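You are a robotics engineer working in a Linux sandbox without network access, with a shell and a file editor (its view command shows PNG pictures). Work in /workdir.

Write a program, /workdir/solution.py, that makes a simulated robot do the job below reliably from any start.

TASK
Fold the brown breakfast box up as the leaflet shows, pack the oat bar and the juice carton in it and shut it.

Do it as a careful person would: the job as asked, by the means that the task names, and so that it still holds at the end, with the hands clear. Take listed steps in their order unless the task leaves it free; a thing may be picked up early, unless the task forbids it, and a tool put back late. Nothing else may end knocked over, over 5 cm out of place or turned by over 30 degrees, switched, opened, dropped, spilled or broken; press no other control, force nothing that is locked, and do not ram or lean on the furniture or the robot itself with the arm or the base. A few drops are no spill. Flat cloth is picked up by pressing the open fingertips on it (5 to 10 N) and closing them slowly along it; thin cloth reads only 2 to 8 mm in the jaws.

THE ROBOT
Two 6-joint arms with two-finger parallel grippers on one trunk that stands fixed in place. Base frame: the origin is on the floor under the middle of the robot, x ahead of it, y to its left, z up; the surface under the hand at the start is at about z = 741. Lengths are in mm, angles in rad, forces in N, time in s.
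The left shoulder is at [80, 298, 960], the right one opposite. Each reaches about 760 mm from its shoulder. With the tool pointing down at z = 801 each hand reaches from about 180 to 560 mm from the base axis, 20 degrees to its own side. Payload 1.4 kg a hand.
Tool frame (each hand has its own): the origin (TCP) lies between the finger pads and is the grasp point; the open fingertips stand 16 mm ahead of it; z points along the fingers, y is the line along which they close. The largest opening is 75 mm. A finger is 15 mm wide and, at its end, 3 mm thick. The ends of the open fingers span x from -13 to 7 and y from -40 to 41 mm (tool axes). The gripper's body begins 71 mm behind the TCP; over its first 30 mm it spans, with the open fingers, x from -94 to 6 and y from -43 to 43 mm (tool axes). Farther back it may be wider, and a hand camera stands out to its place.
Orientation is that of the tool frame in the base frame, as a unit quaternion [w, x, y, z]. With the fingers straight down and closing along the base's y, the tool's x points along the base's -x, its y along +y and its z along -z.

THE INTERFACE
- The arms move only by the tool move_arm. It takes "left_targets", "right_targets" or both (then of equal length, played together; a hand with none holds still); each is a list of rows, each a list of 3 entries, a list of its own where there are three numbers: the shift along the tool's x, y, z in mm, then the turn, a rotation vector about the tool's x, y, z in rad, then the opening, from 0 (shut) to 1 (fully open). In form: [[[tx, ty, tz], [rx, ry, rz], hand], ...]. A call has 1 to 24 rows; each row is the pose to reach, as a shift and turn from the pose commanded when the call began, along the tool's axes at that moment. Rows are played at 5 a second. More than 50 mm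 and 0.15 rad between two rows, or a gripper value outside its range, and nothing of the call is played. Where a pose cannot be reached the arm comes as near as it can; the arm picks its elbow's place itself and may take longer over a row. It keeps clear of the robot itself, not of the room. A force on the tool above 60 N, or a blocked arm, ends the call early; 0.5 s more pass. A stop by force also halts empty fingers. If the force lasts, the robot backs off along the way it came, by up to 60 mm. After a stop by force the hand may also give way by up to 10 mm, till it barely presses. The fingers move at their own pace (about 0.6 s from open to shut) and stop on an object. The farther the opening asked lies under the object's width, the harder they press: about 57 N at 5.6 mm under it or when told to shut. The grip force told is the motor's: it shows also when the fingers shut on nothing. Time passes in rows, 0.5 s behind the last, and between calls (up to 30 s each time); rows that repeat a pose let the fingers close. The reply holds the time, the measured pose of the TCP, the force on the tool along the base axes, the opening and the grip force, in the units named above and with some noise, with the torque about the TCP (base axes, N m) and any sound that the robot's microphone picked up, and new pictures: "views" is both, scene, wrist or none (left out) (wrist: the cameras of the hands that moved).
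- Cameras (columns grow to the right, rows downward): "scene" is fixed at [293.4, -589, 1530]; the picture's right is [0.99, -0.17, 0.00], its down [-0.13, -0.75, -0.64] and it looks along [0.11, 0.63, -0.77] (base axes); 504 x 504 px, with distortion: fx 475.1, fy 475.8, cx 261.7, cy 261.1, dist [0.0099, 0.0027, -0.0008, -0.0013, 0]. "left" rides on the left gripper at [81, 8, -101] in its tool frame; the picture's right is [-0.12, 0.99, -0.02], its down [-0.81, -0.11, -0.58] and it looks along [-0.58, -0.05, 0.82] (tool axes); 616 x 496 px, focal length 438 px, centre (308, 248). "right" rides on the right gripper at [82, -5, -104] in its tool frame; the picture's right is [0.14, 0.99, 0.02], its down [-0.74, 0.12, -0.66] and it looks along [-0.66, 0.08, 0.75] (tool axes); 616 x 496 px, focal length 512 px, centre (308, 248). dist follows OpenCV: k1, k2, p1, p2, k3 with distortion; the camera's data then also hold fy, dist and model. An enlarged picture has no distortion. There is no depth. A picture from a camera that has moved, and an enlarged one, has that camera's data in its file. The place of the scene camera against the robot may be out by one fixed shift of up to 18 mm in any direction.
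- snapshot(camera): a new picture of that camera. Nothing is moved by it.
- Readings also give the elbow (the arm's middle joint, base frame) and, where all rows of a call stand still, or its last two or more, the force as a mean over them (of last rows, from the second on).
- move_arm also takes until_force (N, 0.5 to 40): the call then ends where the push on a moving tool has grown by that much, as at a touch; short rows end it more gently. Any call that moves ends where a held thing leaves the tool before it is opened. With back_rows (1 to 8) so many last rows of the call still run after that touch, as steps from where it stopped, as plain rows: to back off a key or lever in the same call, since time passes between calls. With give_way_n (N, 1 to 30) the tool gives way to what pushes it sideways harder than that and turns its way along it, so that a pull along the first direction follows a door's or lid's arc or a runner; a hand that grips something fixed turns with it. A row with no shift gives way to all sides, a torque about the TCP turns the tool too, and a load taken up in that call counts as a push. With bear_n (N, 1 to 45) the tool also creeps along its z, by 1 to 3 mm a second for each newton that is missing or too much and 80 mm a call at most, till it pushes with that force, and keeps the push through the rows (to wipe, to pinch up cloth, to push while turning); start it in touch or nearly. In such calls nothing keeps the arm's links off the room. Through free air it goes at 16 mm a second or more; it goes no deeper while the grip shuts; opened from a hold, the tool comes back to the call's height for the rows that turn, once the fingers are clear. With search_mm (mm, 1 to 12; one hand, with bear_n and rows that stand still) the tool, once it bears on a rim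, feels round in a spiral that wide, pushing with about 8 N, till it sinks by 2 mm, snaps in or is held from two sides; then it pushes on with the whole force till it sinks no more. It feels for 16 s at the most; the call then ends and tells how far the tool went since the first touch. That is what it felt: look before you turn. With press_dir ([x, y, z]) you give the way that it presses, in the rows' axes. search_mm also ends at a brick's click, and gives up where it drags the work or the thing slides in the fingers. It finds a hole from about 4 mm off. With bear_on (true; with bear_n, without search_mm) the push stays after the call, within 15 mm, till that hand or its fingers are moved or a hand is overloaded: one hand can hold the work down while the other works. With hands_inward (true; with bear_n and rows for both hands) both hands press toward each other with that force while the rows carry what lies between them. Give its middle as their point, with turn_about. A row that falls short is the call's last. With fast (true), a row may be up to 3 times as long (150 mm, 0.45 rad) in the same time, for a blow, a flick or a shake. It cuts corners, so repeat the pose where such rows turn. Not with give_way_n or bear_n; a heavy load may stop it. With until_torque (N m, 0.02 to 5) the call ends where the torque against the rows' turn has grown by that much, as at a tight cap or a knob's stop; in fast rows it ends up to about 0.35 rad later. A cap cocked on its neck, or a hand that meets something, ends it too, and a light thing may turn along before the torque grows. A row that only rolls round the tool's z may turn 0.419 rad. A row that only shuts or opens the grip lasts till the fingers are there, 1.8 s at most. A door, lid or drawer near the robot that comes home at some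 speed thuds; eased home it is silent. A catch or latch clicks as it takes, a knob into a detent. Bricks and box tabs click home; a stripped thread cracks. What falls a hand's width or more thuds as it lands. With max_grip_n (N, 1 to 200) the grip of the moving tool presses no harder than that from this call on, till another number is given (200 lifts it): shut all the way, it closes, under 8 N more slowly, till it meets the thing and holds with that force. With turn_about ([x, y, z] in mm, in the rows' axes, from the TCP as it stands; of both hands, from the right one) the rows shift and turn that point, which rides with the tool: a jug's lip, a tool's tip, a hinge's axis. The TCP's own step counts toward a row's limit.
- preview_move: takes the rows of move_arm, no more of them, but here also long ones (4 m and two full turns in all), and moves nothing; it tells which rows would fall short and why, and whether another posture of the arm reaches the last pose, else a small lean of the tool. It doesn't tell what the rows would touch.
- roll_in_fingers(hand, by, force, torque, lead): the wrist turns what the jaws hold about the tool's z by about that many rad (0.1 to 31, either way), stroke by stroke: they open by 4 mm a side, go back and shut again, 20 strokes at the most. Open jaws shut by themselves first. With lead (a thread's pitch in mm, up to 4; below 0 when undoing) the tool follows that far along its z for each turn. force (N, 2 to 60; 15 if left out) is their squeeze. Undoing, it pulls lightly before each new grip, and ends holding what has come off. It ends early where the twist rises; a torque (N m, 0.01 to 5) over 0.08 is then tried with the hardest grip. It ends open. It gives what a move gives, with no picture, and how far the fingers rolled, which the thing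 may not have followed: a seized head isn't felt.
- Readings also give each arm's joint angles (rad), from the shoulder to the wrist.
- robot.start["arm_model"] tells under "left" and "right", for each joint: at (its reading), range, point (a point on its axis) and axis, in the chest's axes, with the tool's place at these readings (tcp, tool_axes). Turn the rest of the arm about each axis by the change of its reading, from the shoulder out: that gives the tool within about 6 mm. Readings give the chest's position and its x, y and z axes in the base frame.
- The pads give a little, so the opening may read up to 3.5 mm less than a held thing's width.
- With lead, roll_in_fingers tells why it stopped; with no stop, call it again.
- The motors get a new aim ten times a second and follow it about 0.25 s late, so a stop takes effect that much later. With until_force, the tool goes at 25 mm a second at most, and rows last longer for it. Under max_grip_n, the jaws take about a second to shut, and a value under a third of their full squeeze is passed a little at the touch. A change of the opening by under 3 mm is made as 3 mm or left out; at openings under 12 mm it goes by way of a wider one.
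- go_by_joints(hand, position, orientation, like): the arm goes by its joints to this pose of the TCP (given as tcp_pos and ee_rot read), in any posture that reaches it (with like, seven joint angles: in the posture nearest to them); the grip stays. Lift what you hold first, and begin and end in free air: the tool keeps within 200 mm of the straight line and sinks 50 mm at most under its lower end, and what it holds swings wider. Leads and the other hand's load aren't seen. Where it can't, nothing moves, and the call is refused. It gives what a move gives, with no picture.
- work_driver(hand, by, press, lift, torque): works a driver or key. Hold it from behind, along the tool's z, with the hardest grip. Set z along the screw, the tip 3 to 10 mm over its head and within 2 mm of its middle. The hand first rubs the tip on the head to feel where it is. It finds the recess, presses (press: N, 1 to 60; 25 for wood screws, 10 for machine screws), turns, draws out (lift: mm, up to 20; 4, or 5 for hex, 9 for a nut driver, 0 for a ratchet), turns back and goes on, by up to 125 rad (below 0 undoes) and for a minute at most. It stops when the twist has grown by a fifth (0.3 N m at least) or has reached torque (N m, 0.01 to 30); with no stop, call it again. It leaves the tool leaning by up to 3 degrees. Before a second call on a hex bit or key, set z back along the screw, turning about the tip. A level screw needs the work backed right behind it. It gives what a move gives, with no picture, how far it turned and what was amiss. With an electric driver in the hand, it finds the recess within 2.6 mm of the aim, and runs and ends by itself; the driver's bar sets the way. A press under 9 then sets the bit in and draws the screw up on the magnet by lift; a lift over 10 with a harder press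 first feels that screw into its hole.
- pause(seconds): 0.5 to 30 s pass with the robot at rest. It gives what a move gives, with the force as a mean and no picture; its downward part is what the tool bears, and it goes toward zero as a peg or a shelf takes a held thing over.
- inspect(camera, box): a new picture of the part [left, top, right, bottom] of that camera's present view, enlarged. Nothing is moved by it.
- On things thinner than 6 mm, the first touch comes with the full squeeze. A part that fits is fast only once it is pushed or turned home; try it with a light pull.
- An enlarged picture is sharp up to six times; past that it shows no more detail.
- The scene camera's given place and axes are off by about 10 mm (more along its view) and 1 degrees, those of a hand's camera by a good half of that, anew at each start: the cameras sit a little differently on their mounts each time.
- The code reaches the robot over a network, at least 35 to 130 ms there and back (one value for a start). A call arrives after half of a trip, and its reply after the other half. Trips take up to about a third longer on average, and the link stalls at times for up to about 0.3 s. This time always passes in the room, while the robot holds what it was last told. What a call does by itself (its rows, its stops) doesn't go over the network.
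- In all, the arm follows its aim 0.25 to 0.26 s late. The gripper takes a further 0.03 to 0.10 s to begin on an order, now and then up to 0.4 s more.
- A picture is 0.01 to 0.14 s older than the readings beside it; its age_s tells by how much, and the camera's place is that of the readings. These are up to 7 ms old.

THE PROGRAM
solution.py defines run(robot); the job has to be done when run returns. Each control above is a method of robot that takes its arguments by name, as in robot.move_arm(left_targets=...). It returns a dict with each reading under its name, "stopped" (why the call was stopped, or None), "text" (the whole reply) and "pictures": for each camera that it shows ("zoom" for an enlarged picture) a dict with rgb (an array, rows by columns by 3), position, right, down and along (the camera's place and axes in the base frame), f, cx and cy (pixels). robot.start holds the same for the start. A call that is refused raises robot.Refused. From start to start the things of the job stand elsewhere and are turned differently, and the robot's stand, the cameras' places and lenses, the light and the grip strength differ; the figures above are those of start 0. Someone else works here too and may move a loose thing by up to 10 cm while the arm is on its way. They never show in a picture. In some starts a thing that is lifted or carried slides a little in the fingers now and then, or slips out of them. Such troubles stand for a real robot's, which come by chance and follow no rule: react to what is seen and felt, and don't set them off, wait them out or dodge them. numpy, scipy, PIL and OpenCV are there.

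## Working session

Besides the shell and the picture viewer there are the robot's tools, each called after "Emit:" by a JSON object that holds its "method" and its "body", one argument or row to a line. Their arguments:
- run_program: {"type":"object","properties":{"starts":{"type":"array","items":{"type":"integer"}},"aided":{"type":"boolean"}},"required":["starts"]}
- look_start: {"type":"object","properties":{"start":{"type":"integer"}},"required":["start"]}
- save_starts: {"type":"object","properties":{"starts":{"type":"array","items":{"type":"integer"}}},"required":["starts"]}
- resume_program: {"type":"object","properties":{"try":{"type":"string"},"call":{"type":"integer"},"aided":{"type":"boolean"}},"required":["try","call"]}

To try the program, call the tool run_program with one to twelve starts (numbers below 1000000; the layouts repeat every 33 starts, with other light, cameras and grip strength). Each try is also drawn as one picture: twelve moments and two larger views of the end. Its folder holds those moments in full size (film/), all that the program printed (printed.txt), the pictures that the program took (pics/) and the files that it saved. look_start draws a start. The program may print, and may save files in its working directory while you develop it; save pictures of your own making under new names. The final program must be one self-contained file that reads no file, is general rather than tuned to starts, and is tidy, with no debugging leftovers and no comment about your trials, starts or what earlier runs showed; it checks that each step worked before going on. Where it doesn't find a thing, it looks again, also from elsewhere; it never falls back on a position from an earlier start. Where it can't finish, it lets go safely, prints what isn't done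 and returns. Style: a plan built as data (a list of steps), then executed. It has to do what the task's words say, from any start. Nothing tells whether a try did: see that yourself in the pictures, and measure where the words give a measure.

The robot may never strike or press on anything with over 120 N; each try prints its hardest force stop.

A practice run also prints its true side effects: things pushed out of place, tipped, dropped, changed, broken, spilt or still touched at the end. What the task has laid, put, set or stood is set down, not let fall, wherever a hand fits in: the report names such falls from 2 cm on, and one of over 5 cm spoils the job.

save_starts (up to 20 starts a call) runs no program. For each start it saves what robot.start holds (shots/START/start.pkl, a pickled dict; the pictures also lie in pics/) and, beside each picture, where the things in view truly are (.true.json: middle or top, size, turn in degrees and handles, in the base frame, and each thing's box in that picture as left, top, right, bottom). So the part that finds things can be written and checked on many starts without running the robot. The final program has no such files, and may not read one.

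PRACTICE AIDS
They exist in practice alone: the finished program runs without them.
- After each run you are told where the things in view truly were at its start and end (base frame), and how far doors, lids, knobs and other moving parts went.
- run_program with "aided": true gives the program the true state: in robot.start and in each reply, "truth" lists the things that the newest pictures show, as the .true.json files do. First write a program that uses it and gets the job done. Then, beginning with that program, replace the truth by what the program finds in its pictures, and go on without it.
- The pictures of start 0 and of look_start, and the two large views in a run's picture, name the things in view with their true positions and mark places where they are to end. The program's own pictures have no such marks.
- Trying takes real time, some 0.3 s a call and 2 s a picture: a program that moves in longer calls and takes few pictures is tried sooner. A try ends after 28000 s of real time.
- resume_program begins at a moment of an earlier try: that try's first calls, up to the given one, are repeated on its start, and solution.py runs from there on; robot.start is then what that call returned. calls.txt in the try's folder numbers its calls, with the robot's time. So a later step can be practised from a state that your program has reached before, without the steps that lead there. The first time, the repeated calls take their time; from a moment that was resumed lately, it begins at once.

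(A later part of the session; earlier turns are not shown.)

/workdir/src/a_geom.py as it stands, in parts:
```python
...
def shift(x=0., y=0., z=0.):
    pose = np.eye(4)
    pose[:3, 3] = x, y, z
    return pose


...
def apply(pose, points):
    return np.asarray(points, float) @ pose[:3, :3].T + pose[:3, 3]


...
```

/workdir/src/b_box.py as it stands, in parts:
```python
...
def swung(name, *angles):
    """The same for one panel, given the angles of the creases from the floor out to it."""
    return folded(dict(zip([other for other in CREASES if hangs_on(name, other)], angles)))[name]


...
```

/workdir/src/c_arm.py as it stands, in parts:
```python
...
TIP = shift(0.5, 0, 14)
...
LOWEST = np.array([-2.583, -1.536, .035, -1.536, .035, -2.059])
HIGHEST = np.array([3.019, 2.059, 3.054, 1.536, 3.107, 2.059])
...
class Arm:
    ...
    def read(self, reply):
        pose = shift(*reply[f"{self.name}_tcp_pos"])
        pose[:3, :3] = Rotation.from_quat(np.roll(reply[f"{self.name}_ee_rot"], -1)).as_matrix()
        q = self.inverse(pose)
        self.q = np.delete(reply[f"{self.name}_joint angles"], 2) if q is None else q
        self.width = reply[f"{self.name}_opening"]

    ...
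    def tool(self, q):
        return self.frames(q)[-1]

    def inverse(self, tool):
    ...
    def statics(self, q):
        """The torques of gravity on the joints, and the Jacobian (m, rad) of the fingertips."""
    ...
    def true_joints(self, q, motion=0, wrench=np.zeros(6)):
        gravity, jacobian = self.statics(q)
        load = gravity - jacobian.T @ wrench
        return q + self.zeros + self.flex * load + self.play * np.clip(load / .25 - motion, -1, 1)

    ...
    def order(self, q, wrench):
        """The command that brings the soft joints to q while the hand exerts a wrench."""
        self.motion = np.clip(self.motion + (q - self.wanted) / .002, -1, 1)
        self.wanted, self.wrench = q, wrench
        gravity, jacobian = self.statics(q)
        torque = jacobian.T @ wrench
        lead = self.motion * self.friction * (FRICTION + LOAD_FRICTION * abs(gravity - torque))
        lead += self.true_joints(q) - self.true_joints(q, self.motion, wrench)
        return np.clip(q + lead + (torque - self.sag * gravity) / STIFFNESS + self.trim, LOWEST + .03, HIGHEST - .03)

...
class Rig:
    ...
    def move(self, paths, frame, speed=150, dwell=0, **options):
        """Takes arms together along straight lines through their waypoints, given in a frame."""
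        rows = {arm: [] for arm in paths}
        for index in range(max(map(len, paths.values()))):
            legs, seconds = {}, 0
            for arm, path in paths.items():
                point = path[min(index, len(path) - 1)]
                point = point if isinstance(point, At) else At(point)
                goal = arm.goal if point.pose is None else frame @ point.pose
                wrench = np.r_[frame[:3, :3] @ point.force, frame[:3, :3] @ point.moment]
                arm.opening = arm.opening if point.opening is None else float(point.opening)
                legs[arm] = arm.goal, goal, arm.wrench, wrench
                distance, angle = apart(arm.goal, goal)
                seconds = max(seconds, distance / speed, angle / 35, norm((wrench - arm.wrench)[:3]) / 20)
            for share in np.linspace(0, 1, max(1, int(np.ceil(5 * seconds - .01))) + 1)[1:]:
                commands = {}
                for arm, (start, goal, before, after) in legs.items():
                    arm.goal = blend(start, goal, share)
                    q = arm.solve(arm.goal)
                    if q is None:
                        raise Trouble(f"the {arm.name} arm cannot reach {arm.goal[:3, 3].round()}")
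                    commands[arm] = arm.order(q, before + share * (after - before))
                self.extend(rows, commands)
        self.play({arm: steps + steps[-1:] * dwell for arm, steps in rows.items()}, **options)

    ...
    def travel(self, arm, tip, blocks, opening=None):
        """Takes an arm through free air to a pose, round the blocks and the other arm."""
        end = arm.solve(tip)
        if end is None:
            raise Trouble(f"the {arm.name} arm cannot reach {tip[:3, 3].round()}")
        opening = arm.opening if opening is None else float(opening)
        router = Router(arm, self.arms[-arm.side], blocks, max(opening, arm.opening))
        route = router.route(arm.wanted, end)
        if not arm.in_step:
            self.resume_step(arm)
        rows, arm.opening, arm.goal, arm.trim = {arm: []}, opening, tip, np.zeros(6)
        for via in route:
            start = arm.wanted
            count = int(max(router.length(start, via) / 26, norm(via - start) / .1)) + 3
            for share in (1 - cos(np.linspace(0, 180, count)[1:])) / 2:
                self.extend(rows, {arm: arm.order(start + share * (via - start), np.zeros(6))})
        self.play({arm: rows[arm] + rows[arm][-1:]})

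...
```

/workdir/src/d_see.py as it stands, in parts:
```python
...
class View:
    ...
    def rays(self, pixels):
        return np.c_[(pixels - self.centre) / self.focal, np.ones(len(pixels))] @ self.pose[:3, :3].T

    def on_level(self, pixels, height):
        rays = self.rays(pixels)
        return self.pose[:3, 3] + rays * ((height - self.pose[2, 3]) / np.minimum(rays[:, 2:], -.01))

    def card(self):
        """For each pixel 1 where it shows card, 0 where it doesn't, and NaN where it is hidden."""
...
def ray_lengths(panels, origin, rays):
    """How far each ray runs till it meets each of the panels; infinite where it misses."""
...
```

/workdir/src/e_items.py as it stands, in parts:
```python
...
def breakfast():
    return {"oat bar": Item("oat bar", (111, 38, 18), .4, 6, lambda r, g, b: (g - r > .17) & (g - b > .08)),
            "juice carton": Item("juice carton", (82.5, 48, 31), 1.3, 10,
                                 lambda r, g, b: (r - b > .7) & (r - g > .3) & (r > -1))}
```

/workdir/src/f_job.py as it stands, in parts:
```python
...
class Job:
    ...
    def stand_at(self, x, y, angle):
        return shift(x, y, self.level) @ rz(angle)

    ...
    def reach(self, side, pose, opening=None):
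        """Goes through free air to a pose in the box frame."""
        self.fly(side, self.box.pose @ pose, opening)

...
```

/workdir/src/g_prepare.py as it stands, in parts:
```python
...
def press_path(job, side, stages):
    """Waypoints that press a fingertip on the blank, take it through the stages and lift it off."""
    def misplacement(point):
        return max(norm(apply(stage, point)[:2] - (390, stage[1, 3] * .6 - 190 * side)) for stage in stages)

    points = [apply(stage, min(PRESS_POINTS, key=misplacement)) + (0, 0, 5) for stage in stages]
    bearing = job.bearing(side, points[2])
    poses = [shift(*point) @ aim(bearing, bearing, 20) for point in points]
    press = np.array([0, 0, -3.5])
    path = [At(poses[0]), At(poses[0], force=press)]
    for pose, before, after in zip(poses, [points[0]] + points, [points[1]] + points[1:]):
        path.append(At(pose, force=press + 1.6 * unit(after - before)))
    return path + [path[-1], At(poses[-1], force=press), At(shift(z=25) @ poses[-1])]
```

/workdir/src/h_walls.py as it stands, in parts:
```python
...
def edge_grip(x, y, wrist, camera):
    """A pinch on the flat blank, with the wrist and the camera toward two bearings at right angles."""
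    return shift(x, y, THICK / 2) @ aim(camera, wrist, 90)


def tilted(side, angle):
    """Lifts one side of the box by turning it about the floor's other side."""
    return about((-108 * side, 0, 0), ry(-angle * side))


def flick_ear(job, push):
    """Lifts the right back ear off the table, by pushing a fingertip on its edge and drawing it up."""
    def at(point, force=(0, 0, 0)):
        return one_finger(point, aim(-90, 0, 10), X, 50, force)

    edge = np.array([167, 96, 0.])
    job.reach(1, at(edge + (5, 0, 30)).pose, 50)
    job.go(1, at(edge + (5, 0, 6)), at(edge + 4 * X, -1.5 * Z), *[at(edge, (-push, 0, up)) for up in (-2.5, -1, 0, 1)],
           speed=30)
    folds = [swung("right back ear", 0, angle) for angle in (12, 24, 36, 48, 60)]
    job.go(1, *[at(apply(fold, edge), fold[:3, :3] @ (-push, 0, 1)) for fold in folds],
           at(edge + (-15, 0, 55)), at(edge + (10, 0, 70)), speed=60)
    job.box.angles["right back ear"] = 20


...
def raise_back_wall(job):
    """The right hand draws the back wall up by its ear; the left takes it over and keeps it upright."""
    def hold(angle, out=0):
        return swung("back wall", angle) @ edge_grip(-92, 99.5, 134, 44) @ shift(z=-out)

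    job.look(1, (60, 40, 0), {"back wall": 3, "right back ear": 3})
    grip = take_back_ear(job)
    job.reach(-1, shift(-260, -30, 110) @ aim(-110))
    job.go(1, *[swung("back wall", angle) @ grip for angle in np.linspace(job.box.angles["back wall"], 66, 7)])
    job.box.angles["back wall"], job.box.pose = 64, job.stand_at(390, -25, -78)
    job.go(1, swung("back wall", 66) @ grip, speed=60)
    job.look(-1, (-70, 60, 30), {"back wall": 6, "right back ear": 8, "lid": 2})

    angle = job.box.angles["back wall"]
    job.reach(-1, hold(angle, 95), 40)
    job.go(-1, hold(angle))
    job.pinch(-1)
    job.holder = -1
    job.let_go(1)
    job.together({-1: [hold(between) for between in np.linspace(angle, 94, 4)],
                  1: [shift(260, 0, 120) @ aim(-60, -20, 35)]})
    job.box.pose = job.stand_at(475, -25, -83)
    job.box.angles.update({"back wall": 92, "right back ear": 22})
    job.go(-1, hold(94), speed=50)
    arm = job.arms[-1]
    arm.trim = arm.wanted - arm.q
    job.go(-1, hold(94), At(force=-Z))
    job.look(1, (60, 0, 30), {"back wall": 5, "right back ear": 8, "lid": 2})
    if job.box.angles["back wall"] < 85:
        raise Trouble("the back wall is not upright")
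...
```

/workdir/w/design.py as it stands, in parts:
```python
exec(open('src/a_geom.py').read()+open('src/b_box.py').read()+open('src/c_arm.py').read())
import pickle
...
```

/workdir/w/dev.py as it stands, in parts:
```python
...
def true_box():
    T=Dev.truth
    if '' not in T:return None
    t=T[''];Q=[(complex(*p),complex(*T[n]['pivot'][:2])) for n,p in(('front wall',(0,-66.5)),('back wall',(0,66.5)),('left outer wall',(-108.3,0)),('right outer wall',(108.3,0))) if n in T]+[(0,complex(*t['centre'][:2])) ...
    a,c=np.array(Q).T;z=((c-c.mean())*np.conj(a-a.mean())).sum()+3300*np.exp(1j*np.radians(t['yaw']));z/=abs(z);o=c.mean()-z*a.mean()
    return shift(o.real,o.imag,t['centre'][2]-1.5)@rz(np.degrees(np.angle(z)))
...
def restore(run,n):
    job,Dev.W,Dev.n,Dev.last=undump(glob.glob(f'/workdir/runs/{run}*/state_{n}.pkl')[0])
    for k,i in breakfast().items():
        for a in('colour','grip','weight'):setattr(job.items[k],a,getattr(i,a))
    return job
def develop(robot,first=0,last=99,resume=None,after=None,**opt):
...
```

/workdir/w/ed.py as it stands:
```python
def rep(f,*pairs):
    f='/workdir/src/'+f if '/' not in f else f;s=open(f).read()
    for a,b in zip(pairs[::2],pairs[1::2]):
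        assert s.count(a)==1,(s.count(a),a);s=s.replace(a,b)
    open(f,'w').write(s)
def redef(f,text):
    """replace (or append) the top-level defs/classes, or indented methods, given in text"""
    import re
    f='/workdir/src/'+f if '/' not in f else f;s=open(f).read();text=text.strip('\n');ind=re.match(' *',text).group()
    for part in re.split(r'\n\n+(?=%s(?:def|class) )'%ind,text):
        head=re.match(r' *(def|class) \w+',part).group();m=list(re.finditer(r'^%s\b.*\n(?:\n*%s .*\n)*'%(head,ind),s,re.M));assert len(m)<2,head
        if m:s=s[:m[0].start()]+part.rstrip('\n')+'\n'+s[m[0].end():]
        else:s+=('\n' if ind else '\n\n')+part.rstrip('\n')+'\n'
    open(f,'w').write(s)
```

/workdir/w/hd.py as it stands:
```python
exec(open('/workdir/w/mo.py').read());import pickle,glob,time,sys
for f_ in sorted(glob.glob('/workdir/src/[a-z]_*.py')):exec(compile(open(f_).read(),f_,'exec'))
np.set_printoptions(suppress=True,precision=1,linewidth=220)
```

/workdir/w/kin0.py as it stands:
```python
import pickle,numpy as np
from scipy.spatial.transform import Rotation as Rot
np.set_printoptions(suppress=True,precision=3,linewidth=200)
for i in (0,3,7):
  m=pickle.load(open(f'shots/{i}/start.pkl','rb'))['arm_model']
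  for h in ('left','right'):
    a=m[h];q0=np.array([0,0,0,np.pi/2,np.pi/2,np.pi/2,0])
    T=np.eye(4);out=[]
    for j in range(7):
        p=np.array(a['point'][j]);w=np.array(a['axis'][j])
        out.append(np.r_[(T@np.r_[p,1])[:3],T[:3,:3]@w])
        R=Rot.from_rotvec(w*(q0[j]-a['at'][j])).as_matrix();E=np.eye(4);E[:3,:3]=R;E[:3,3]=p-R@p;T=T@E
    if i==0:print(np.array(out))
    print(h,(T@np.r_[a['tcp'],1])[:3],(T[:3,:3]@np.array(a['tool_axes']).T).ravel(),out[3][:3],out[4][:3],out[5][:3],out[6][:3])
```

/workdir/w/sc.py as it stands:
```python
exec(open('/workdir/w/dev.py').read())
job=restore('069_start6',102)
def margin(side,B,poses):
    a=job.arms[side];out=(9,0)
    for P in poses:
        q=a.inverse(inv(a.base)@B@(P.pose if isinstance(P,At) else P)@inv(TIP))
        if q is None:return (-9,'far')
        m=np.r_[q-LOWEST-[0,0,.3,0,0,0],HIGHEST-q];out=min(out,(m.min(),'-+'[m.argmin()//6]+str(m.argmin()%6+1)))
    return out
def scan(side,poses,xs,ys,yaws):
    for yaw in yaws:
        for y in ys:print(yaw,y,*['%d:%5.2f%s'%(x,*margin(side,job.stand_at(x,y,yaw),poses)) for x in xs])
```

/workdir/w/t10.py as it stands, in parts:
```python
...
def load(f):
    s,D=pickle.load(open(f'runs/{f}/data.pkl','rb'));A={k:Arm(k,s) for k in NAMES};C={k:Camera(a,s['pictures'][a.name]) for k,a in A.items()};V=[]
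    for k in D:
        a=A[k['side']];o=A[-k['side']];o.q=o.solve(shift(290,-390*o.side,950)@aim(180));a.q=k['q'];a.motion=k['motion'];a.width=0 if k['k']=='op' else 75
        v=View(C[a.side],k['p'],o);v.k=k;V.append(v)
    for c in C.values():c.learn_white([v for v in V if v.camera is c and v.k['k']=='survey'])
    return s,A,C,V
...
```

```bash
cd /workdir && grep -c "def search" src/d_see.py; cat >> src/d_see.py <<'E'


def search(box, views, steps):
    """Moves the box and its creases, coarse to fine, till it best covers the card in the views.

    `steps` maps "x", "y", "turn" and crease names to their first step.
    """
    pixels = np.mgrid[4:616:10, 4:496:10].reshape(2, -1).T
    probes = []
    for view in views:
        vote = view.card()[pixels[:, 1], pixels[:, 0]] - .5
        on_table = (abs(view.on_level(pixels, box.pose[2, 3])[:, :2] - (440, 0)) < (220, 460)).all(1)
        vote = np.where(on_table | (vote < 0), vote, vote / 3)
        probes.append((view.pose[:3, 3], view.rays(pixels[np.isfinite(vote)]), vote[np.isfinite(vote)]))

    def changed(change):
        pose = box.pose @ shift(change.get("x", 0), change.get("y", 0)) @ rz(change.get("turn", 0))
        return Box(pose, {name: angle + change.get(name, 0) for name, angle in box.angles.items()})

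    def cover(change):
        panels = changed(change).panels()
        score = sum(vote[np.isfinite(ray_lengths(panels, eye, rays)).any(1)].sum() for eye, rays, vote in probes)
        return score - .2 * sum((value / steps[name]) ** 2 for name, value in change.items())

    best = dict.fromkeys(steps, 0.)
    for scale, count in ((1, 3), (1, 2), (.5, 2), (.5, 1), (.25, 1)):
        for name, step in steps.items():
            best = max(({**best, name: best[name] + k * scale * step} for k in range(-count, count + 1)), key=cover)
    return changed(best)
E
git init -q . 2>/dev/null; printf 'runs\nshots\n*.pkl\n*.png\n' > .gitignore; git add src w/*.py >/dev/null 2>&1; git -c user.name=a -c user.email=a@b commit -qm port 2>&1 | tail -1
timeout 500 python w/dry.py "first=6,resume=('069_start6',102),before=ready(300)" 2>&1 | cut -c1-150 | tail -n +12
```

```text
0
bash: line 382: git: command not found
   # 121 0.87/145 moved [ 0.3  0.3 -0.1] 0.2  bw=64
  gap 122 l ['raise_back_wall:81'] joint:0.15
TROUBLE 123 the left arm cannot reach [450.  82. 770.] ['raise_back_wall:82', 'go:47', 'together:51']
```

```bash
cd /workdir && rm -f .gitignore; mkdir -p bak && cp -r src bak/s1; cat > /tmp/a.py <<'E'
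exec(open('/workdir/w/sc.py').read())
for W in(60,66,72,78):
  print(W);scan(-1,[swung("back wall", W) @ edge_grip(-92, 99.5, 134, 44) @ shift(z=-o) for o in(0,50,95)],(330,350,370,390),(-25,),(-78,-72))
o=aim(-90, 0, 45) @ ry(16);grip = shift(*apply(swung('right back ear', 0, 45), (121, 103, THICK / 2))) @ o
for W in(66,78):print('r',W);scan(1,[swung('back wall',W)@grip],(300,330,350,370,390),(-25,),(-90,-78,-72))
E
python /tmp/a.py
```

```text
60
-78 -25 330:-0.02+6 350:-0.00+6 370: 0.01+6 390: 0.02+6
-72 -25 330:-0.17+6 350:-0.16+6 370:-0.15+6 390:-0.14+6
66
-78 -25 330:-0.04+6 350:-0.03+6 370:-0.02+6 390:-0.00+6
-72 -25 330:-0.20+6 350:-0.18+6 370:-0.17+6 390:-0.16+6
72
-78 -25 330:-0.06+6 350:-0.05+6 370:-0.03+6 390:-0.02+6
-72 -25 330:-0.22+6 350:-0.20+6 370:-0.19+6 390:-0.17+6
78
-78 -25 330:-0.08+6 350:-0.06+6 370:-0.05+6 390:-0.03+6
-72 -25 330:-0.23+6 350:-0.21+6 370:-0.20+6 390:-0.18+6
r 66
-90 -25 300: 0.36+3 330: 0.48+3 350: 0.57+3 370: 0.66+3 390: 0.74+3
-78 -25 300: 0.59+3 330: 0.72+3 350: 0.74-5 370: 0.73-5 390: 0.73-5
-72 -25 300: 0.69-5 330: 0.68-5 350: 0.68-5 370: 0.67-5 390: 0.67-5
r 78
-90 -25 300: 0.17-4 330: 0.30-4 350: 0.38-4 370: 0.45-4 390: 0.51-4
-78 -25 300: 0.41+3 330: 0.53+3 350: 0.62+3 370: 0.71+3 390: 0.71-5
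-72 -25 300: 0.52+3 330: 0.65-5 350: 0.64-5 370: 0.64-5 390: 0.63-5
```

```bash
cd /workdir && cat > /tmp/a.py <<'E'
exec(open('/workdir/w/sc.py').read())
for W in(60,68):
  print(W);scan(-1,[swung("back wall", W) @ edge_grip(-92, 99.5, 134, 44) @ shift(z=-o) for o in(0,50,95)],(350,370,390),(-25,-50),(-82,-86,-90))
print(94);scan(-1,[t@swung("back wall", 94) @ edge_grip(-92, 99.5, 134, 44) for t in (BASE,tilted(1,8))],(390,430,475),(-25,),(-83,-86,-90))
print(edge_grip(-92, 99.5, 134, 44))
E
python /tmp/a.py; grep -n "^LO\|^HI\|LO=\|HI=" w/kin0.py w/base0.py | head; grep -l "back_up" runs/*/solution.py | tail -3; cat $(grep -l "back_up" runs/*/solution.py | tail -1) | head -20
```

```text
60
-82 -25 350: 0.09+6 370: 0.10+6 390: 0.11+6
-82 -50 350:-0.01+6 370: 0.01+6 390: 0.02+6
-86 -25 350: 0.18+6 370: 0.15+4 390: 0.05+4
-86 -50 350: 0.09+6 370: 0.10+6 390: 0.11+4
-90 -25 350: 0.09+4 370:-0.02+4 390:-0.19+4
-90 -50 350: 0.14+4 370: 0.04+4 390:-0.13+4
68
-82 -25 350: 0.06+6 370: 0.07+6 390: 0.09+6
-82 -50 350:-0.04+6 370:-0.02+6 390:-0.00+6
-86 -25 350: 0.15+6 370: 0.17+6 390: 0.18+6
-86 -50 350: 0.06+6 370: 0.08+6 390: 0.09+6
-90 -25 350: 0.24+6 370: 0.25+6 390: 0.16+4
-90 -50 350: 0.15+6 370: 0.17+6 390: 0.18+6
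94
-83 -25 390: 0.06+6 430: 0.08+6 475: 0.10+6
-86 -25 390: 0.14+6 430: 0.16+6 475: 0.18+6
-90 -25 390: 0.23+6 430: 0.25+6 475: 0.27+6
[[  0.7  -0.    0.7 -92. ]
 [  0.7  -0.   -0.7  99.5]
 [  0.    1.   -0.    1.5]
 [  0.    0.    0.    1. ]]
w/base0.py:40:LO=np.array([-2.583,-1.536,.035,-1.536,.035,-2.059]);HI=np.array([3.019,2.059,3.054,1.536,3.107,2.059])
runs/061_start6/solution.py
runs/062_start6/solution.py
runs/063_start6/solution.py
exec(open('/workdir/w/lab.py').read())
def run(robot):
    b=Lab(robot);P=b.P;b.expect(rbe=20)
    back_up(b,1,(475,-25,-83));b.pics=[];front_up(b,1);front_press(b,1)
```

```bash
cd /workdir && cat > /tmp/e.py <<'E'
exec(open('/workdir/w/ed.py').read())
redef('c_arm.py','''
    def solve(self, tip, slack=0.):
        """The joint readings that put the fingertips at a pose, or None if it is out of reach.

        A wrist joint at its end may leave the hand's turn short by `slack` rad.
        """
        exact = self.inverse(inv(self.base) @ tip @ inv(TIP))
        if exact is None:
            return None
        exact = 2 * exact - self.true_joints(exact)
        q = exact.clip(LOWEST + .07, HIGHEST - .07)
        if (abs(q - exact) > np.repeat((0, slack), 3)).any():
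            return None
        for _ in range(2 * int((q != exact).any())):
            lack = ((self.tool(exact) - self.tool(q)) @ TIP)[:3, 3]
            q[:3] += np.linalg.solve(self.statics(q)[1][:3, :3], lack / 1e3)
        return q
''')
rep('c_arm.py','arm.solve(arm.goal)','arm.solve(arm.goal, SLACK)','end = arm.solve(tip)','end = arm.solve(tip, SLACK)','TRUNK =','SLACK = .15\nTRUNK =','LOWEST + .03, HIGHEST - .03','LOWEST + .04, HIGHEST - .04')
rep('h_walls.py','"back wall"], 66, 7)','"back wall"], 73, 7)','64, job.stand_at(390, -25, -78)','71, job.stand_at(370, -25, -87)','swung("back wall", 66)','swung("back wall", 73)')
E
python /tmp/e.py;timeout 500 python w/dry.py "first=6,resume=('069_start6',102),before=ready(300)" 2>&1 | cut -c1-150 | tail -n +10
```

```text
  gap 118 r ['raise_back_wall:75'] rbe:2f2@0.0 riw:6cam@1.0
  gap 119 r ['raise_back_wall:77'] rbe:3f2@1.0 riw:7cam@0.8
   # 121 0.80/99 moved [ 0.1 -0.3 -0. ] 0.0  bw=71
  gap 124 l ['raise_back_wall:82'] lid:2cam@1.0 lw:-9cam@1.0
  gap 125 l ['raise_back_wall:83'] bw:-2f2@0.1 lid:2cam@0.1 lbe:-2f14@0.1 lw:-9cam@0.1
  gap 126 r ['raise_back_wall:85'] rbe:-5f18@0.2
  gap 127 l ['raise_back_wall:86'] bw:-5f23@0.5 lid:2cam@0.0 lbe:-11f58@0.7 lw:-9cam@0.0 joint:0.15
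  gap 128 l ['raise_back_wall:90'] bw:-2f18@0.9 lid:6cam@1.0 lbe:-12f58@0.9 lw:-7cam@1.0 joint:0.12
  gap 129 l ['raise_back_wall:93'] bw:-3f18@1.0 lid:4cam@1.0 lbe:-4f49@1.0 lw:-7cam@0.5 joint:0.12
   # 131 0.71/69 moved [ 0.2  0.  -0.1] 0.1  bw=93
== 131: 7 raise the front wall
  gap 133 l ['raise_front_wall:106'] bw:-3f14@0.2 lbe:-3f49@0.5 lw:-7cam@0.1 joint:0.10
  gap 135 l ['raise_front_wall:109'] bw:-5f23@1.0 lid:2cam@1.0 flap:6cam@1.0 lbe:-5f49@1.0 lw:-7cam@1.0 joint:0.12
   # 141 0.81/113 moved [ 0.1  0.1 -0.1] -0.0  fw=52
== 141: 8 crease the front wall
  gap 144 r ['press:133'] fw:-4f14@0.2
  gap 144 l ['press:133'] bw:-6f23@0.5 lid:1cam@0.0 flap:6cam@0.0 lbe:-6f34@0.7 lw:-8cam@0.2 joint:0.12
  gap 145 r ['press:133'] arm:11@0.9
  gap 145 l ['press:133'] bw:-5f23@0.1 lid:1cam@0.1 flap:6cam@0.1 lbe:-6f28@0.7 lw:-7cam@0.1 arm:11@0.9 joint:0.13
  gap 147 l ['press:133'] bw:-5f23@0.7 lid:1cam@1.0 flap:6cam@1.0 lbe:-6f28@1.0 lw:-7cam@0.7 joint:0.13
  gap 148 r ['crease_front_wall:143'] fw:-1f2@0.5
  gap 148 l ['crease_front_wall:143'] bw:-6f23@0.1 lid:1cam@0.1 flap:6cam@0.1 lbe:-6f28@0.0 lw:-8cam@0.1 joint:0.12
   # 150 0.96/195 moved [-0.1 -0.3 -0. ] -0.0  fw=101 rfe=-43 lfe=-46
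== 150: end
done 7s
```

```bash
cd /workdir && sed -n 199,213p w/lab.py | cut -c1-260; head -c 1800 runs/063_start6/printed.txt; ls runs/063_start6/film
```

```text
def _panels():
    rect=lambda a,b,c,d:[(a,c),(b,c),(b,d),(a,d)]
    sym=lambda P:P+[(-x,y) for x,y in P[::-1]]
    D={'base':(None,0,0,rect(-108.3,108.3,-66.5,66.5)),
       'fw':('base',(0,-1),66.5,sym([(105,-66.5),(105,-135.3),(10.8,-135.3),(9.4,-130),(5.5,-125.8)])),
       'bw':('base',(0,1),66.5,rect(-105,105,66.5,135.8)),'l':('bw',(0,1),135.8,rect(-97,97,135.8,265.3)),
       'tf':('l',(0,1),265.3,sym([(92.3,265.3),(92.3,306),(90.8,314),(86,322),(78.5,326.7),(69.5,328.4)]))}
    for k,s in(('l',-1),('r',1)):
        m=lambda P,t=1:[(s*x,t*y) for x,y in P];ear=[(105,70),(163,70),(167,73.8),(167,117.5),(142,130.6),(105,133.2)]
        D[k+'fe']=('fw',(s,0),105,m(ear,-1));D[k+'be']=('bw',(s,0),105,m(ear))
        D[k+'ow']=('base',(s,0),108.3,m(rect(108.3,177.4,-67.8,67.8)));D[k+'wt']=(k+'ow',(s,0),177.4,m(rect(177.4,184.1,-63.6,63.6)))
        D[k+'iw']=(k+'wt',(s,0),184.1,m([(184.1,-63.3),(250.3,-60.6),(250.3,60.6),(184.1,63.3)]))
        D[k+'lw']=('l',(s,0),96.8,m([(97,138.6),(107,139.8),(116.5,144.2),(125,150.5),(137,163.3),(148.5,179),(156.8,194),(156.8,237.3),(97,259)]))
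    return D
PANELS=_panels()
resumed (np.float64(0.7999999999999545), '/workdir/runs/024_start6/state.pkl')
2 r [116.3 103.   12.8] err [ 1.8 -1.1 -1.2] f [-0.9 -0.2 -1. ] op 2.2
6 r [116.3  71.   39.4] err [-5.6 -4.8  0.3] f [ 0.1  1.4 -2. ] op 2.2
   # 7  box [-15.    9.1   3. ] -5.4 t2 bw=63 rbe=39
9 l [-92.   81.5  30.9] err [-0.5  0.3  0.8] f [ 0.4 -0.8 -0.7] op 2.4
   # 10  box [ 4.5 -2.1  1. ] -1.1 t0 l=3 lbe=2 llw=5
12 l [-92.   64.2  34.4] err [-0.2 -8.7  2.1] f [ 2.2  2.2 -2. ] op 2.4
12 r [260.   0. 120.] err [-0.2 -0.4 -4.1] f [ 0.6 -0.5  2.1] op 25.1
13 l [-92.   64.2  34.4] err [ 1.2 -9.6  0.8] f [ 1.3  2.2 -1.6] op 2.4
14 l [-92.   64.2  34.4] err [ 0.9 -6.5  0.6] f [ 2.3  3.8 -3.6] op 2.4
   # 15  box [ 7.3 -9.8  0. ] -1.2 t0 bw=91
   # 17  box [ 2.5 12.9 20. ] 1.4 t7 bw=94 lbe=0 low=2 lwt=5
   # 19  box [ 0.7 15.  19. ] 0.9 t7 rfe=19
20 r [ 117.4 -102.5   47.5] err [ 0.4 -2.  -2.7] f [ 0.7 -0.8  1.4] op 2.2
   # 21  box [ 0.8 15.8 18. ] 0.7 t7 rfe=41
24 r [126.9 -59.   36.8] err [-0.1 17.9 12.3] f [ 0.8 -2.4 -2.7] op 2.2
   # 25  box [ 0.4 17.4  1. ] 2.4 t0 lwt=1 rbe=22 rfe=-7
   # 27  box [-0.4 13.9  1. ] 1.2 t0 fw=48 rfe=2
   CLEAR 30 arm 13 [21, 10] body 109
30 l [-99.1  60.1  34.4] err [0.2 3.3 3.3] f [ 1.7  0.6 -3. ] op 2.4
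30 r [-35.  -26.9  41.2] err [ 0.3 -2.9 -1.4] f [ 0.2  4.1 -4.5] op 0.0
   # 31  box [0.1 1.  0. ] 0.3 t0 fw=136 low=-1 rfe=-2
   CLEAR 32 arm 6 [21, 10] body 219
32 l [-99.1  60.1  34.4] err [0.1 4.9 2.3] f [ 1.1 -0.8 -2.4] op 2.4
32 r [-35.  -14.9  23.5] err [ 0.4 -5.8  6.2] f [ -0.7  12.3 -21.1] op 0.0
   # 33  box [-0.2  3.4  0. ] 0.1 t0 bw=96 fw=146 lfe=-19 rfe=-20
   # 34  box [-0.1  3.8  0. ] 0.1 t0 fw=162 lfe=-76 rbe=20 rfe=-76
   CLEAR 35 arm 8 [21, 10] body 132
   # 36  box [0.2 4.  0. ] 0.3 t0 fw=97 lfe=-43 rfe=-43
00_33s.png
01_38s.png
02_45s.png
03_50s.png
04_57s.png
05_62s.png
06_74s.png
07_79s.png
08_90s.png
09_96s.png
10_112s.png
11_117s.png
```

```bash
cd /workdir && cat > /tmp/a.py <<'E'
exec(open('/workdir/w/sc.py').read())
G=edge_grip(-93, 121.5, 148, 58)
for W in(50,60,72):
  print(W);scan(-1,[swung("back wall", W) @ G @ shift(z=-o) for o in(0,50,80)],(350,370,390,430,475),(-25,),(-75,-82,-88))
print(94);scan(-1,[t@swung("back wall", 94) @ G for t in (BASE,tilted(1,8))],(390,430,455,475),(-25,),(-78,-83,-88))
E
python /tmp/a.py
```

```text
50
-75 -25 350:-0.19+6 370:-0.18+6 390:-0.17+6 430:-0.15+6 475:-0.14+6
-82 -25 350: 0.06+6 370: 0.07+6 390: 0.08+6 430:-0.16+4 475:-9.00far
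-88 -25 350: 0.01+4 370:-0.10+4 390:-0.29+4 430:-9.00far 475:-9.00far
60
-75 -25 350:-0.22+6 370:-0.21+6 390:-0.20+6 430:-0.18+6 475:-0.17+6
-82 -25 350: 0.01+6 370: 0.03+6 390: 0.04+6 430: 0.06+6 475:-9.00far
-88 -25 350: 0.20+6 370: 0.21+4 390: 0.11+4 430:-9.00far 475:-9.00far
72
-75 -25 350:-0.24+6 370:-0.23+6 390:-0.22+6 430:-0.20+6 475:-0.18+6
-82 -25 350:-0.02+6 370:-0.00+6 390: 0.01+6 430: 0.03+6 475: 0.05+6
-88 -25 350: 0.17+6 370: 0.18+6 390: 0.19+6 430: 0.21+6 475:-9.00far
94
-78 -25 390:-0.18+6 430:-0.16+6 455:-0.15+6 475:-0.14+6
-83 -25 390:-0.02+6 430:-0.00+6 455: 0.01+6 475: 0.02+6
-88 -25 390: 0.15+6 430: 0.17+6 455: 0.18+6 475: 0.19+6
```

```bash
cd /workdir && cat > /tmp/e.py <<'E'
exec(open('/workdir/w/ed.py').read())
rep('h_walls.py','edge_grip(-92, 99.5, 134, 44)','edge_grip(-92, 121, 148, 58)','job.stand_at(370, -25, -87)','job.stand_at(370, -15, -87)','job.stand_at(475, -25, -83)','job.stand_at(475, -15, -86)','hold(angle, 95)','hold(angle, 80)')
E
python /tmp/e.py;timeout 500 python w/dry.py "first=6,resume=('069_start6',102),before=ready(300)" 2>&1 | cut -c1-150 | tail -n +12
cat > solution.py <<'E'
exec(open('/workdir/w/dev.py').read())
def run(robot):develop(robot,first=2,resume=('069_start6',102),keep=1,items=0)
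E
```

```text
   # 121 0.80/97 moved [-0.2 -0.4  0. ] -0.0  bw=72
  gap 124 l ['raise_back_wall:82'] lw:5cam@1.0
  gap 125 l ['raise_back_wall:83'] bw:-2f2@0.1 lid:3f14@0.1 lbe:-2f14@0.1 lw:1f34@0.1
  gap 126 r ['raise_back_wall:85'] rbe:-5f23@0.2
  gap 127 l ['raise_back_wall:86'] bw:-4f18@0.5 lid:3f14@0.5 lbe:-12f58@0.7 lw:-1f34@0.5
  gap 128 l ['raise_back_wall:90'] bw:-3f14@1.0 lid:4f10@1.0 lbe:-12f58@0.9 lw:1f34@1.0
  gap 129 l ['raise_back_wall:93'] bw:-4f14@1.0 lid:3f14@0.5 lbe:-4f18@1.0 lw:0f34@0.5
   # 131 0.71/61 moved [ 0.2  0.1 -0. ] -0.0  bw=93
== 131: 7 raise the front wall
  gap 133 l ['raise_front_wall:106'] bw:-3f14@0.1 lid:4f10@0.1 lbe:-3f58@0.5 lw:3f28@0.1
  gap 135 l ['raise_front_wall:109'] bw:-5f18@0.8 lid:3f14@1.0 lbe:-5f23@1.0 lw:-0f34@1.0
   # 141 0.82/128 moved [-0.1  0.4 -0.1] 0.0  fw=52
== 141: 8 crease the front wall
  gap 144 r ['press:133'] fw:-4f10@0.2
  gap 144 l ['press:133'] bw:-5f18@0.4 lid:2f14@0.5 lbe:-5f23@0.7 lw:-1f34@0.7
  gap 145 l ['press:133'] bw:-4f18@0.1 lid:2f14@0.1 lbe:-5f23@0.7 lw:-1f34@0.7
  gap 147 l ['press:133'] bw:-4f18@0.7 lid:2f14@0.7 lbe:-5f23@1.0 lw:-1f34@1.0
  gap 148 r ['crease_front_wall:143'] fw:-1f2@0.5
  gap 148 l ['crease_front_wall:143'] bw:-5f18@0.1 lid:2f14@0.1 lbe:-5f23@0.0 lw:-1f34@0.0
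   # 150 0.95/197 moved [ 0.  -0.2 -0.1] -0.0  fw=100 rfe=-43 lfe=-46
== 150: end
done 7s
```

Emit:
{"method": "resume_program", "body": {
  "try": "069_start6",
  "call": 102,
  "aided": true
}}

```text
start 6: the program ran to its end; ended at 260 s after 13 calls; force stops 0; side effects: none; picture: runs/070_start6/film.png
truly, at the start (base frame, mm): brown breakfast box middle [405.0, 51.0, 734.0], turned -86.0 degrees; oat bar middle [398.0, 422.0, 742.0], turned -111.0 degrees; brown breakfast box inside top [409.0, 51.0, 735.0], turned -86.0 degrees; juice carton middle [639.0, -189.0, 748.0], turned -176.0 degrees; brown breakfast box left front ear middle [297.0, 179.0, 734.0], turned to -0.0 degrees (shut 90.0, open 0.0); brown breakfast box left outer wall middle [396.0, 194.0, 734.0], turned to 0.0 degrees (shut 90.0, open 0.0); brown breakfast box left wall top middle [393.0, 231.0, 734.0], turned to 0.0 degrees (shut 90.0, open 0.0); brown breakfast box left inner wall middle [391.0, 269.0, 734.0], turned to 0.0 degrees (shut 90.0, open 0.0); brown breakfast box front wall middle [304.0, 45.0, 734.0], turned to 0.0 degrees (shut 90.0, open 0.0); brown breakfast box left back ear middle [496.0, 192.0, 734.0], turned to 0.0 degrees (shut 90.0, open 0.0); brown breakfast box back wall middle [506.0, 57.0, 734.0], turned to -0.0 degrees (shut 90.0, open 0.0); brown breakfast box right inner wall middle [418.0, -167.0, 734.0], turned to 0.0 degrees (shut 90.0, open 0.0); brown breakfast box right front ear middle [314.0, -90.0, 734.0], turned to -0.0 degrees (shut 90.0, open 0.0); brown breakfast box right outer wall middle [414.0, -92.0, 734.0], turned to 0.0 degrees (shut 90.0, open 0.0); brown breakfast box right wall top middle [416.0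, -130.0, 734.0], turned to 0.0 degrees (shut 90.0, open 0.0); brown breakfast box left lid wing middle [598.0, 186.0, 734.0], turned to 0.0 degrees (shut 90.0, open 0.0)
truly, at the end (base frame, mm): brown breakfast box middle [405.0, 51.0, 734.0], turned -86.0 degrees; oat bar middle [594.0, 334.0, 742.0], turned -176.0 degrees; brown breakfast box inside top [409.0, 51.0, 735.0], turned -86.0 degrees; juice carton middle [547.0, -245.0, 748.0], turned -133.0 degrees; brown breakfast box right inner wall middle [418.0, -167.0, 734.0], turned to 0.0 degrees (shut 90.0, open 0.0); brown breakfast box right wall top middle [416.0, -130.0, 734.0], turned to 0.0 degrees (shut 90.0, open 0.0); brown breakfast box right back ear middle [513.0, -77.0, 734.0], turned to 0.0 degrees (shut 90.0, open 0.0); brown breakfast box right outer wall middle [414.0, -92.0, 734.0], turned to 0.0 degrees (shut 90.0, open 0.0); brown breakfast box right lid wing middle [614.0, -59.0, 734.0], turned to 0.0 degrees (shut 90.0, open 0.0); brown breakfast box left inner wall middle [391.0, 269.0, 734.0], turned to 0.0 degrees (shut 90.0, open 0.0); brown breakfast box right front ear middle [314.0, -90.0, 734.0], turned to -0.0 degrees (shut 90.0, open 0.0); brown breakfast box left wall top middle [393.0, 231.0, 734.0], turned to 0.0 degrees (shut 90.0, open 0.0); brown breakfast box left front ear middle [297.0, 179.0, 734.0], turned to -0.0 degrees (shut 90.0, open 0.0); brown breakfast box left outer wall middle [396.0, 194.0, 734.0], turned to 0.0 degrees (shut 90.0, open 0.0); brown breakfast box back wall middle [506.0, 57.0, 734.0], turned to -0.0 degrees (shut 90.0, open 0.0); brown breakfast box lid middle [605.0, 64.0, 734.0], turned to 0.0 degrees (shut 90.0, open 0.0)
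truly, parts that move: brown breakfast box left front ear turns from 90 (shut) to 0 (open) degrees: -0 at the start, -0 to -0 on the way, -0 at the end; brown breakfast box left outer wall turns from 90 (shut) to 0 (open) degrees: 0 at the start, 0 to 0 on the way, 0 at the end; brown breakfast box left wall top turns from 90 (shut) to 0 (open) degrees: 0 at the start, 0 to 0 on the way, 0 at the end; brown breakfast box left inner wall turns from 90 (shut) to 0 (open) degrees: 0 at the start, 0 to 0 on the way, 0 at the end; brown breakfast box front wall turns from 90 (shut) to 0 (open) degrees: 0 at the start, 0 to 0 on the way, 0 at the end; brown breakfast box left back ear turns from 90 (shut) to 0 (open) degrees: 0 at the start, 0 to 0 on the way, 0 at the end; brown breakfast box back wall turns from 90 (shut) to 0 (open) degrees: -0 at the start, -0 to -0 on the way, -0 at the end; brown breakfast box right inner wall turns from 90 (shut) to 0 (open) degrees: 0 at the start, 0 to 0 on the way, 0 at the end
Traceback (most recent call last):
  File "<string>", line 102, in develop
  File "/workdir/src/g_prepare.py", line 168, in put_aside
    job.let_go(side, FULL, 50)
    ~~~~~~~~~~^^^^^^^^^^^^^^^^
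  File "/workdir/src/f_job.py", line 68, in let_go
    if self.holder == side:
       ^^^^^^^^^^^
AttributeError: 'Job' object has no attribute 'holder'
```

```bash
cd /workdir; cat > w/lg <<'E'
#!/bin/bash
# show the log of the newest run(s)
n=$(ls /workdir/runs | tail -1 | cut -c1-3)
for f in /workdir/runs/${RUN:-$n}*/log.txt; do echo $f | cut -d/ -f4; grep -v '^\[' $f | sed -n "/${1:-.}/,\$p" | sed 's/  */ /g; s/\[ /[/g' | cut -c1-190; done
E
chmod +x w/lg; w/lg
```

```text
070_start6
== 102: 2 put the juice carton aside
 i 106 juice carton 1.0 [628.3 -185. ] 95 [85.9 50. 30.5] ERR [-0.2 -0.3 -0.2] 1 true size [52.0, 88.0, 30.0]
109 r [0 0 14] e[-0.9 0.9 -0.9] f[0.2 -0.9 -1.7] w75.1
112 r [254 219 14] e[0.7 2.4 6. ] f[-0.1 -0.7 1.1] w54.8
113 r [535 -242 753] e[3.5 1.2 5. ] f[-0.6 -0.2 0.1] w54.8
114 r [535 -242 753] e[3. 1.1 5.1] f[0. -0.1 -0.7] w54.8
115 r [517 -242 800] e[3.8 0.4 1.7] f[-0. 0. -0.9] w75.1
Traceback (most recent call last):
 File "<string>", line 102, in develop
 File "/workdir/src/g_prepare.py", line 168, in put_aside
 job.let_go(side, FULL, 50)
 ~~~~~~~~~~^^^^^^^^^^^^^^^^
 File "/workdir/src/f_job.py", line 68, in let_go
 if self.holder == side:
 ^^^^^^^^^^^
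AttributeError: 'Job' object has no attribute 'holder'
```

View /workdir/w/m.png

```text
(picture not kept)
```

```bash
cd /workdir && cat > /tmp/e.py <<'E'
exec(open('/workdir/w/ed.py').read())
rep('/workdir/w/dev.py','''    for k,i in breakfast().items():
''','''    class R:start=pickle.load(open('/workdir/shots/6/start.pkl','rb'))
    new=Job(R)
    for a,b in [(job,new),(job.rig,new.rig)]+[(job.arms[s],new.arms[s]) for s in NAMES]+[(job.items[k],new.items[k]) for k in job.items]:a.__dict__={**b.__dict__,**a.__dict__}
    for k,i in breakfast().items():
''')
E
python /tmp/e.py
```

```text
(no output)
```

Emit:
{"method": "resume_program", "body": {
  "try": "069_start6",
  "call": 102,
  "aided": true
}}

```text
start 6: the program ran to its end; ended at 324 s after 39 calls; force stops 0; side effects: togo right side is still touched; togo left inner is still touched; picture: runs/071_start6/film.png
truly, at the start (base frame, mm): brown breakfast box middle [405.0, 51.0, 734.0], turned -86.0 degrees; oat bar middle [398.0, 422.0, 742.0], turned -111.0 degrees; brown breakfast box inside top [409.0, 51.0, 735.0], turned -86.0 degrees; juice carton middle [639.0, -189.0, 748.0], turned -176.0 degrees; brown breakfast box left front ear middle [297.0, 179.0, 734.0], turned to -0.0 degrees (shut 90.0, open 0.0); brown breakfast box left outer wall middle [396.0, 194.0, 734.0], turned to 0.0 degrees (shut 90.0, open 0.0); brown breakfast box left wall top middle [393.0, 231.0, 734.0], turned to 0.0 degrees (shut 90.0, open 0.0); brown breakfast box left inner wall middle [391.0, 269.0, 734.0], turned to 0.0 degrees (shut 90.0, open 0.0); brown breakfast box front wall middle [304.0, 45.0, 734.0], turned to 0.0 degrees (shut 90.0, open 0.0); brown breakfast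 box left back ear middle [496.0, 192.0, 734.0], turned to 0.0 degrees (shut 90.0, open 0.0); brown breakfast box back wall middle [506.0, 57.0, 734.0], turned to -0.0 degrees (shut 90.0, open 0.0); brown breakfast box right inner wall middle [418.0, -167.0, 734.0], turned to 0.0 degrees (shut 90.0, open 0.0); brown breakfast box right front ear middle [314.0, -90.0, 734.0], turned to -0.0 degrees (shut 90.0, open 0.0); brown breakfast box right outer wall middle [414.0, -92.0, 734.0], turned to 0.0 degrees (shut 90.0, open 0.0); brown breakfast box right wall top middle [416.0, -130.0, 734.0], turned to 0.0 degrees (shut 90.0, open 0.0); brown breakfast box left lid wing middle [598.0, 186.0, 734.0], turned to 0.0 degrees (shut 90.0, open 0.0)
truly, at the end (base frame, mm): brown breakfast box middle [357.0, 12.0, 734.0], turned -88.0 degrees; oat bar middle [594.0, 334.0, 742.0], turned -176.0 degrees; brown breakfast box inside top [361.0, 12.0, 736.0], turned -88.0 degrees; juice carton middle [591.0, -341.0, 748.0], turned -94.0 degrees; brown breakfast box left inner wall middle [348.0, 230.0, 734.0], turned to 0.0 degrees (shut 90.0, open 0.0); brown breakfast box left wall top middle [349.0, 192.0, 734.0], turned to -0.0 degrees (shut 90.0, open 0.0); brown breakfast box right front ear middle [262.0, -127.0, 734.0], turned to 0.0 degrees (shut 90.0, open 0.0); brown breakfast box right outer wall middle [362.0, -131.0, 734.0], turned to -0.0 degrees (shut 90.0, open 0.0); brown breakfast box left outer wall middle [351.0, 154.0, 734.0], turned to 0.0 degrees (shut 90.0, open 0.0); brown breakfast box right wall top middle [364.0, -169.0, 734.0], turned to 0.1 degrees (shut 90.0, open 0.0); brown breakfast box right inner wall middle [365.0, -206.0, 734.0],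 turned to 0.0 degrees (shut 90.0, open 0.0); brown breakfast box left front ear middle [251.0, 142.0, 734.0], turned to 0.0 degrees (shut 90.0, open 0.0); brown breakfast box left back ear middle [451.0, 151.0, 734.0], turned to 0.0 degrees (shut 90.0, open 0.0); brown breakfast box right back ear middle [462.0, -119.0, 734.0], turned to 0.0 degrees (shut 90.0, open 0.0); brown breakfast box front wall middle [256.0, 7.0, 734.0], turned to 0.0 degrees (shut 90.0, open 0.0); brown breakfast box back wall middle [458.0, 16.0, 734.0], turned to -0.0 degrees (shut 90.0, open 0.0)
truly, parts that move: brown breakfast box left front ear turns from 90 (shut) to 0 (open) degrees: -0 at the start, -0 to -0 on the way, 0 at the end; brown breakfast box left outer wall turns from 90 (shut) to 0 (open) degrees: 0 at the start, 0 to 0 on the way, 0 at the end; brown breakfast box left wall top turns from 90 (shut) to 0 (open) degrees: 0 at the start, 0 to 0 on the way, -0 at the end; brown breakfast box left inner wall turns from 90 (shut) to 0 (open) degrees: 0 at the start, 0 to 0 on the way, 0 at the end; brown breakfast box front wall turns from 90 (shut) to 0 (open) degrees: 0 at the start, 0 to 0 on the way, 0 at the end; brown breakfast box left back ear turns from 90 (shut) to 0 (open) degrees: 0 at the start, 0 to 0 on the way, 0 at the end; brown breakfast box back wall turns from 90 (shut) to 0 (open) degrees: -0 at the start, -0 to -0 on the way, -0 at the end; brown breakfast box right inner wall turns from 90 (shut) to 0 (open) degrees: 0 at the start, 0 to 0 on the way, 0 at the end
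TROUBLE 141 a move was stopped: out of reach ['square_blank:202', 'together:51', 'move:282']
```

```bash
cd /workdir; w/lg ': 3 sq'
```

```text
071_start6
== 134: 3 square the blank
 # 138 1.00/433 moved [-0. -0.5 0. ] 0.0 ERR [-0. -0.5 0. ] 0.0
 !! 141 ["left hand out of reach, approached as far as the arm can: row 18 (row 18: the arm would meet the robot's body; short by 4.0 mm and 0.0 rad)", "right hand out of reach, approached a
TROUBLE 141 a move was stopped: out of reach ['square_blank:202', 'together:51', 'move:282']
```

View /workdir/w/m.png

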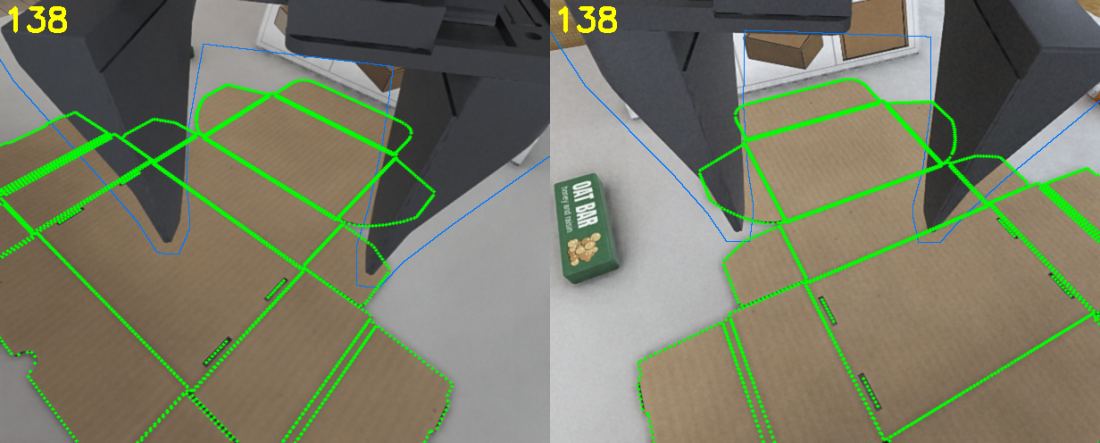

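```bash
cd /workdir && cat > /tmp/e.py <<'E'
exec(open('/workdir/w/ed.py').read())
rep('g_prepare.py','''    poses = [shift(*point) @ aim(bearing, bearing, 20) for point in points]''','''    lean = np.interp(max(norm(point - job.arms[side].shoulder) for point in points), (380, 520), (0, 20))
    poses = [shift(*point) @ aim(bearing + 65 * side, bearing, lean) for point in points]''','(390, stage','(400, stage')
E
python /tmp/e.py; cat > solution.py <<'E'
exec(open('/workdir/w/dev.py').read())
def run(robot):develop(robot,first=3,resume=('071',134),keep=1,items=0)
E
timeout 500 python w/dry.py last=4 | cut -c1-150; tail -3 runs/071*/calls.txt
```

```text
== 134: 3 square the blank
   # 138 0.86/314 moved [ 0.1 -0.3 -0. ] 0.0 
  gap 141 r ['square_blank:202'] table:4f2@0.2 rfe:1f2@0.5 row:1f2@0.2 rwt:3f2@0.5
  gap 141 l ['square_blank:202'] table:4f2@0.2 lfe:2f2@0.7 low:1f2@0.6 lwt:1f2@0.5 liw:1f2@0.2
   # 146 0.85/298 moved [ 0.1 -0.2 -0. ] 0.0 
== 146: end
done 2s
139 315.3 s move_arm
140 319.3 s move_arm
141 323.6 s move_arm
```

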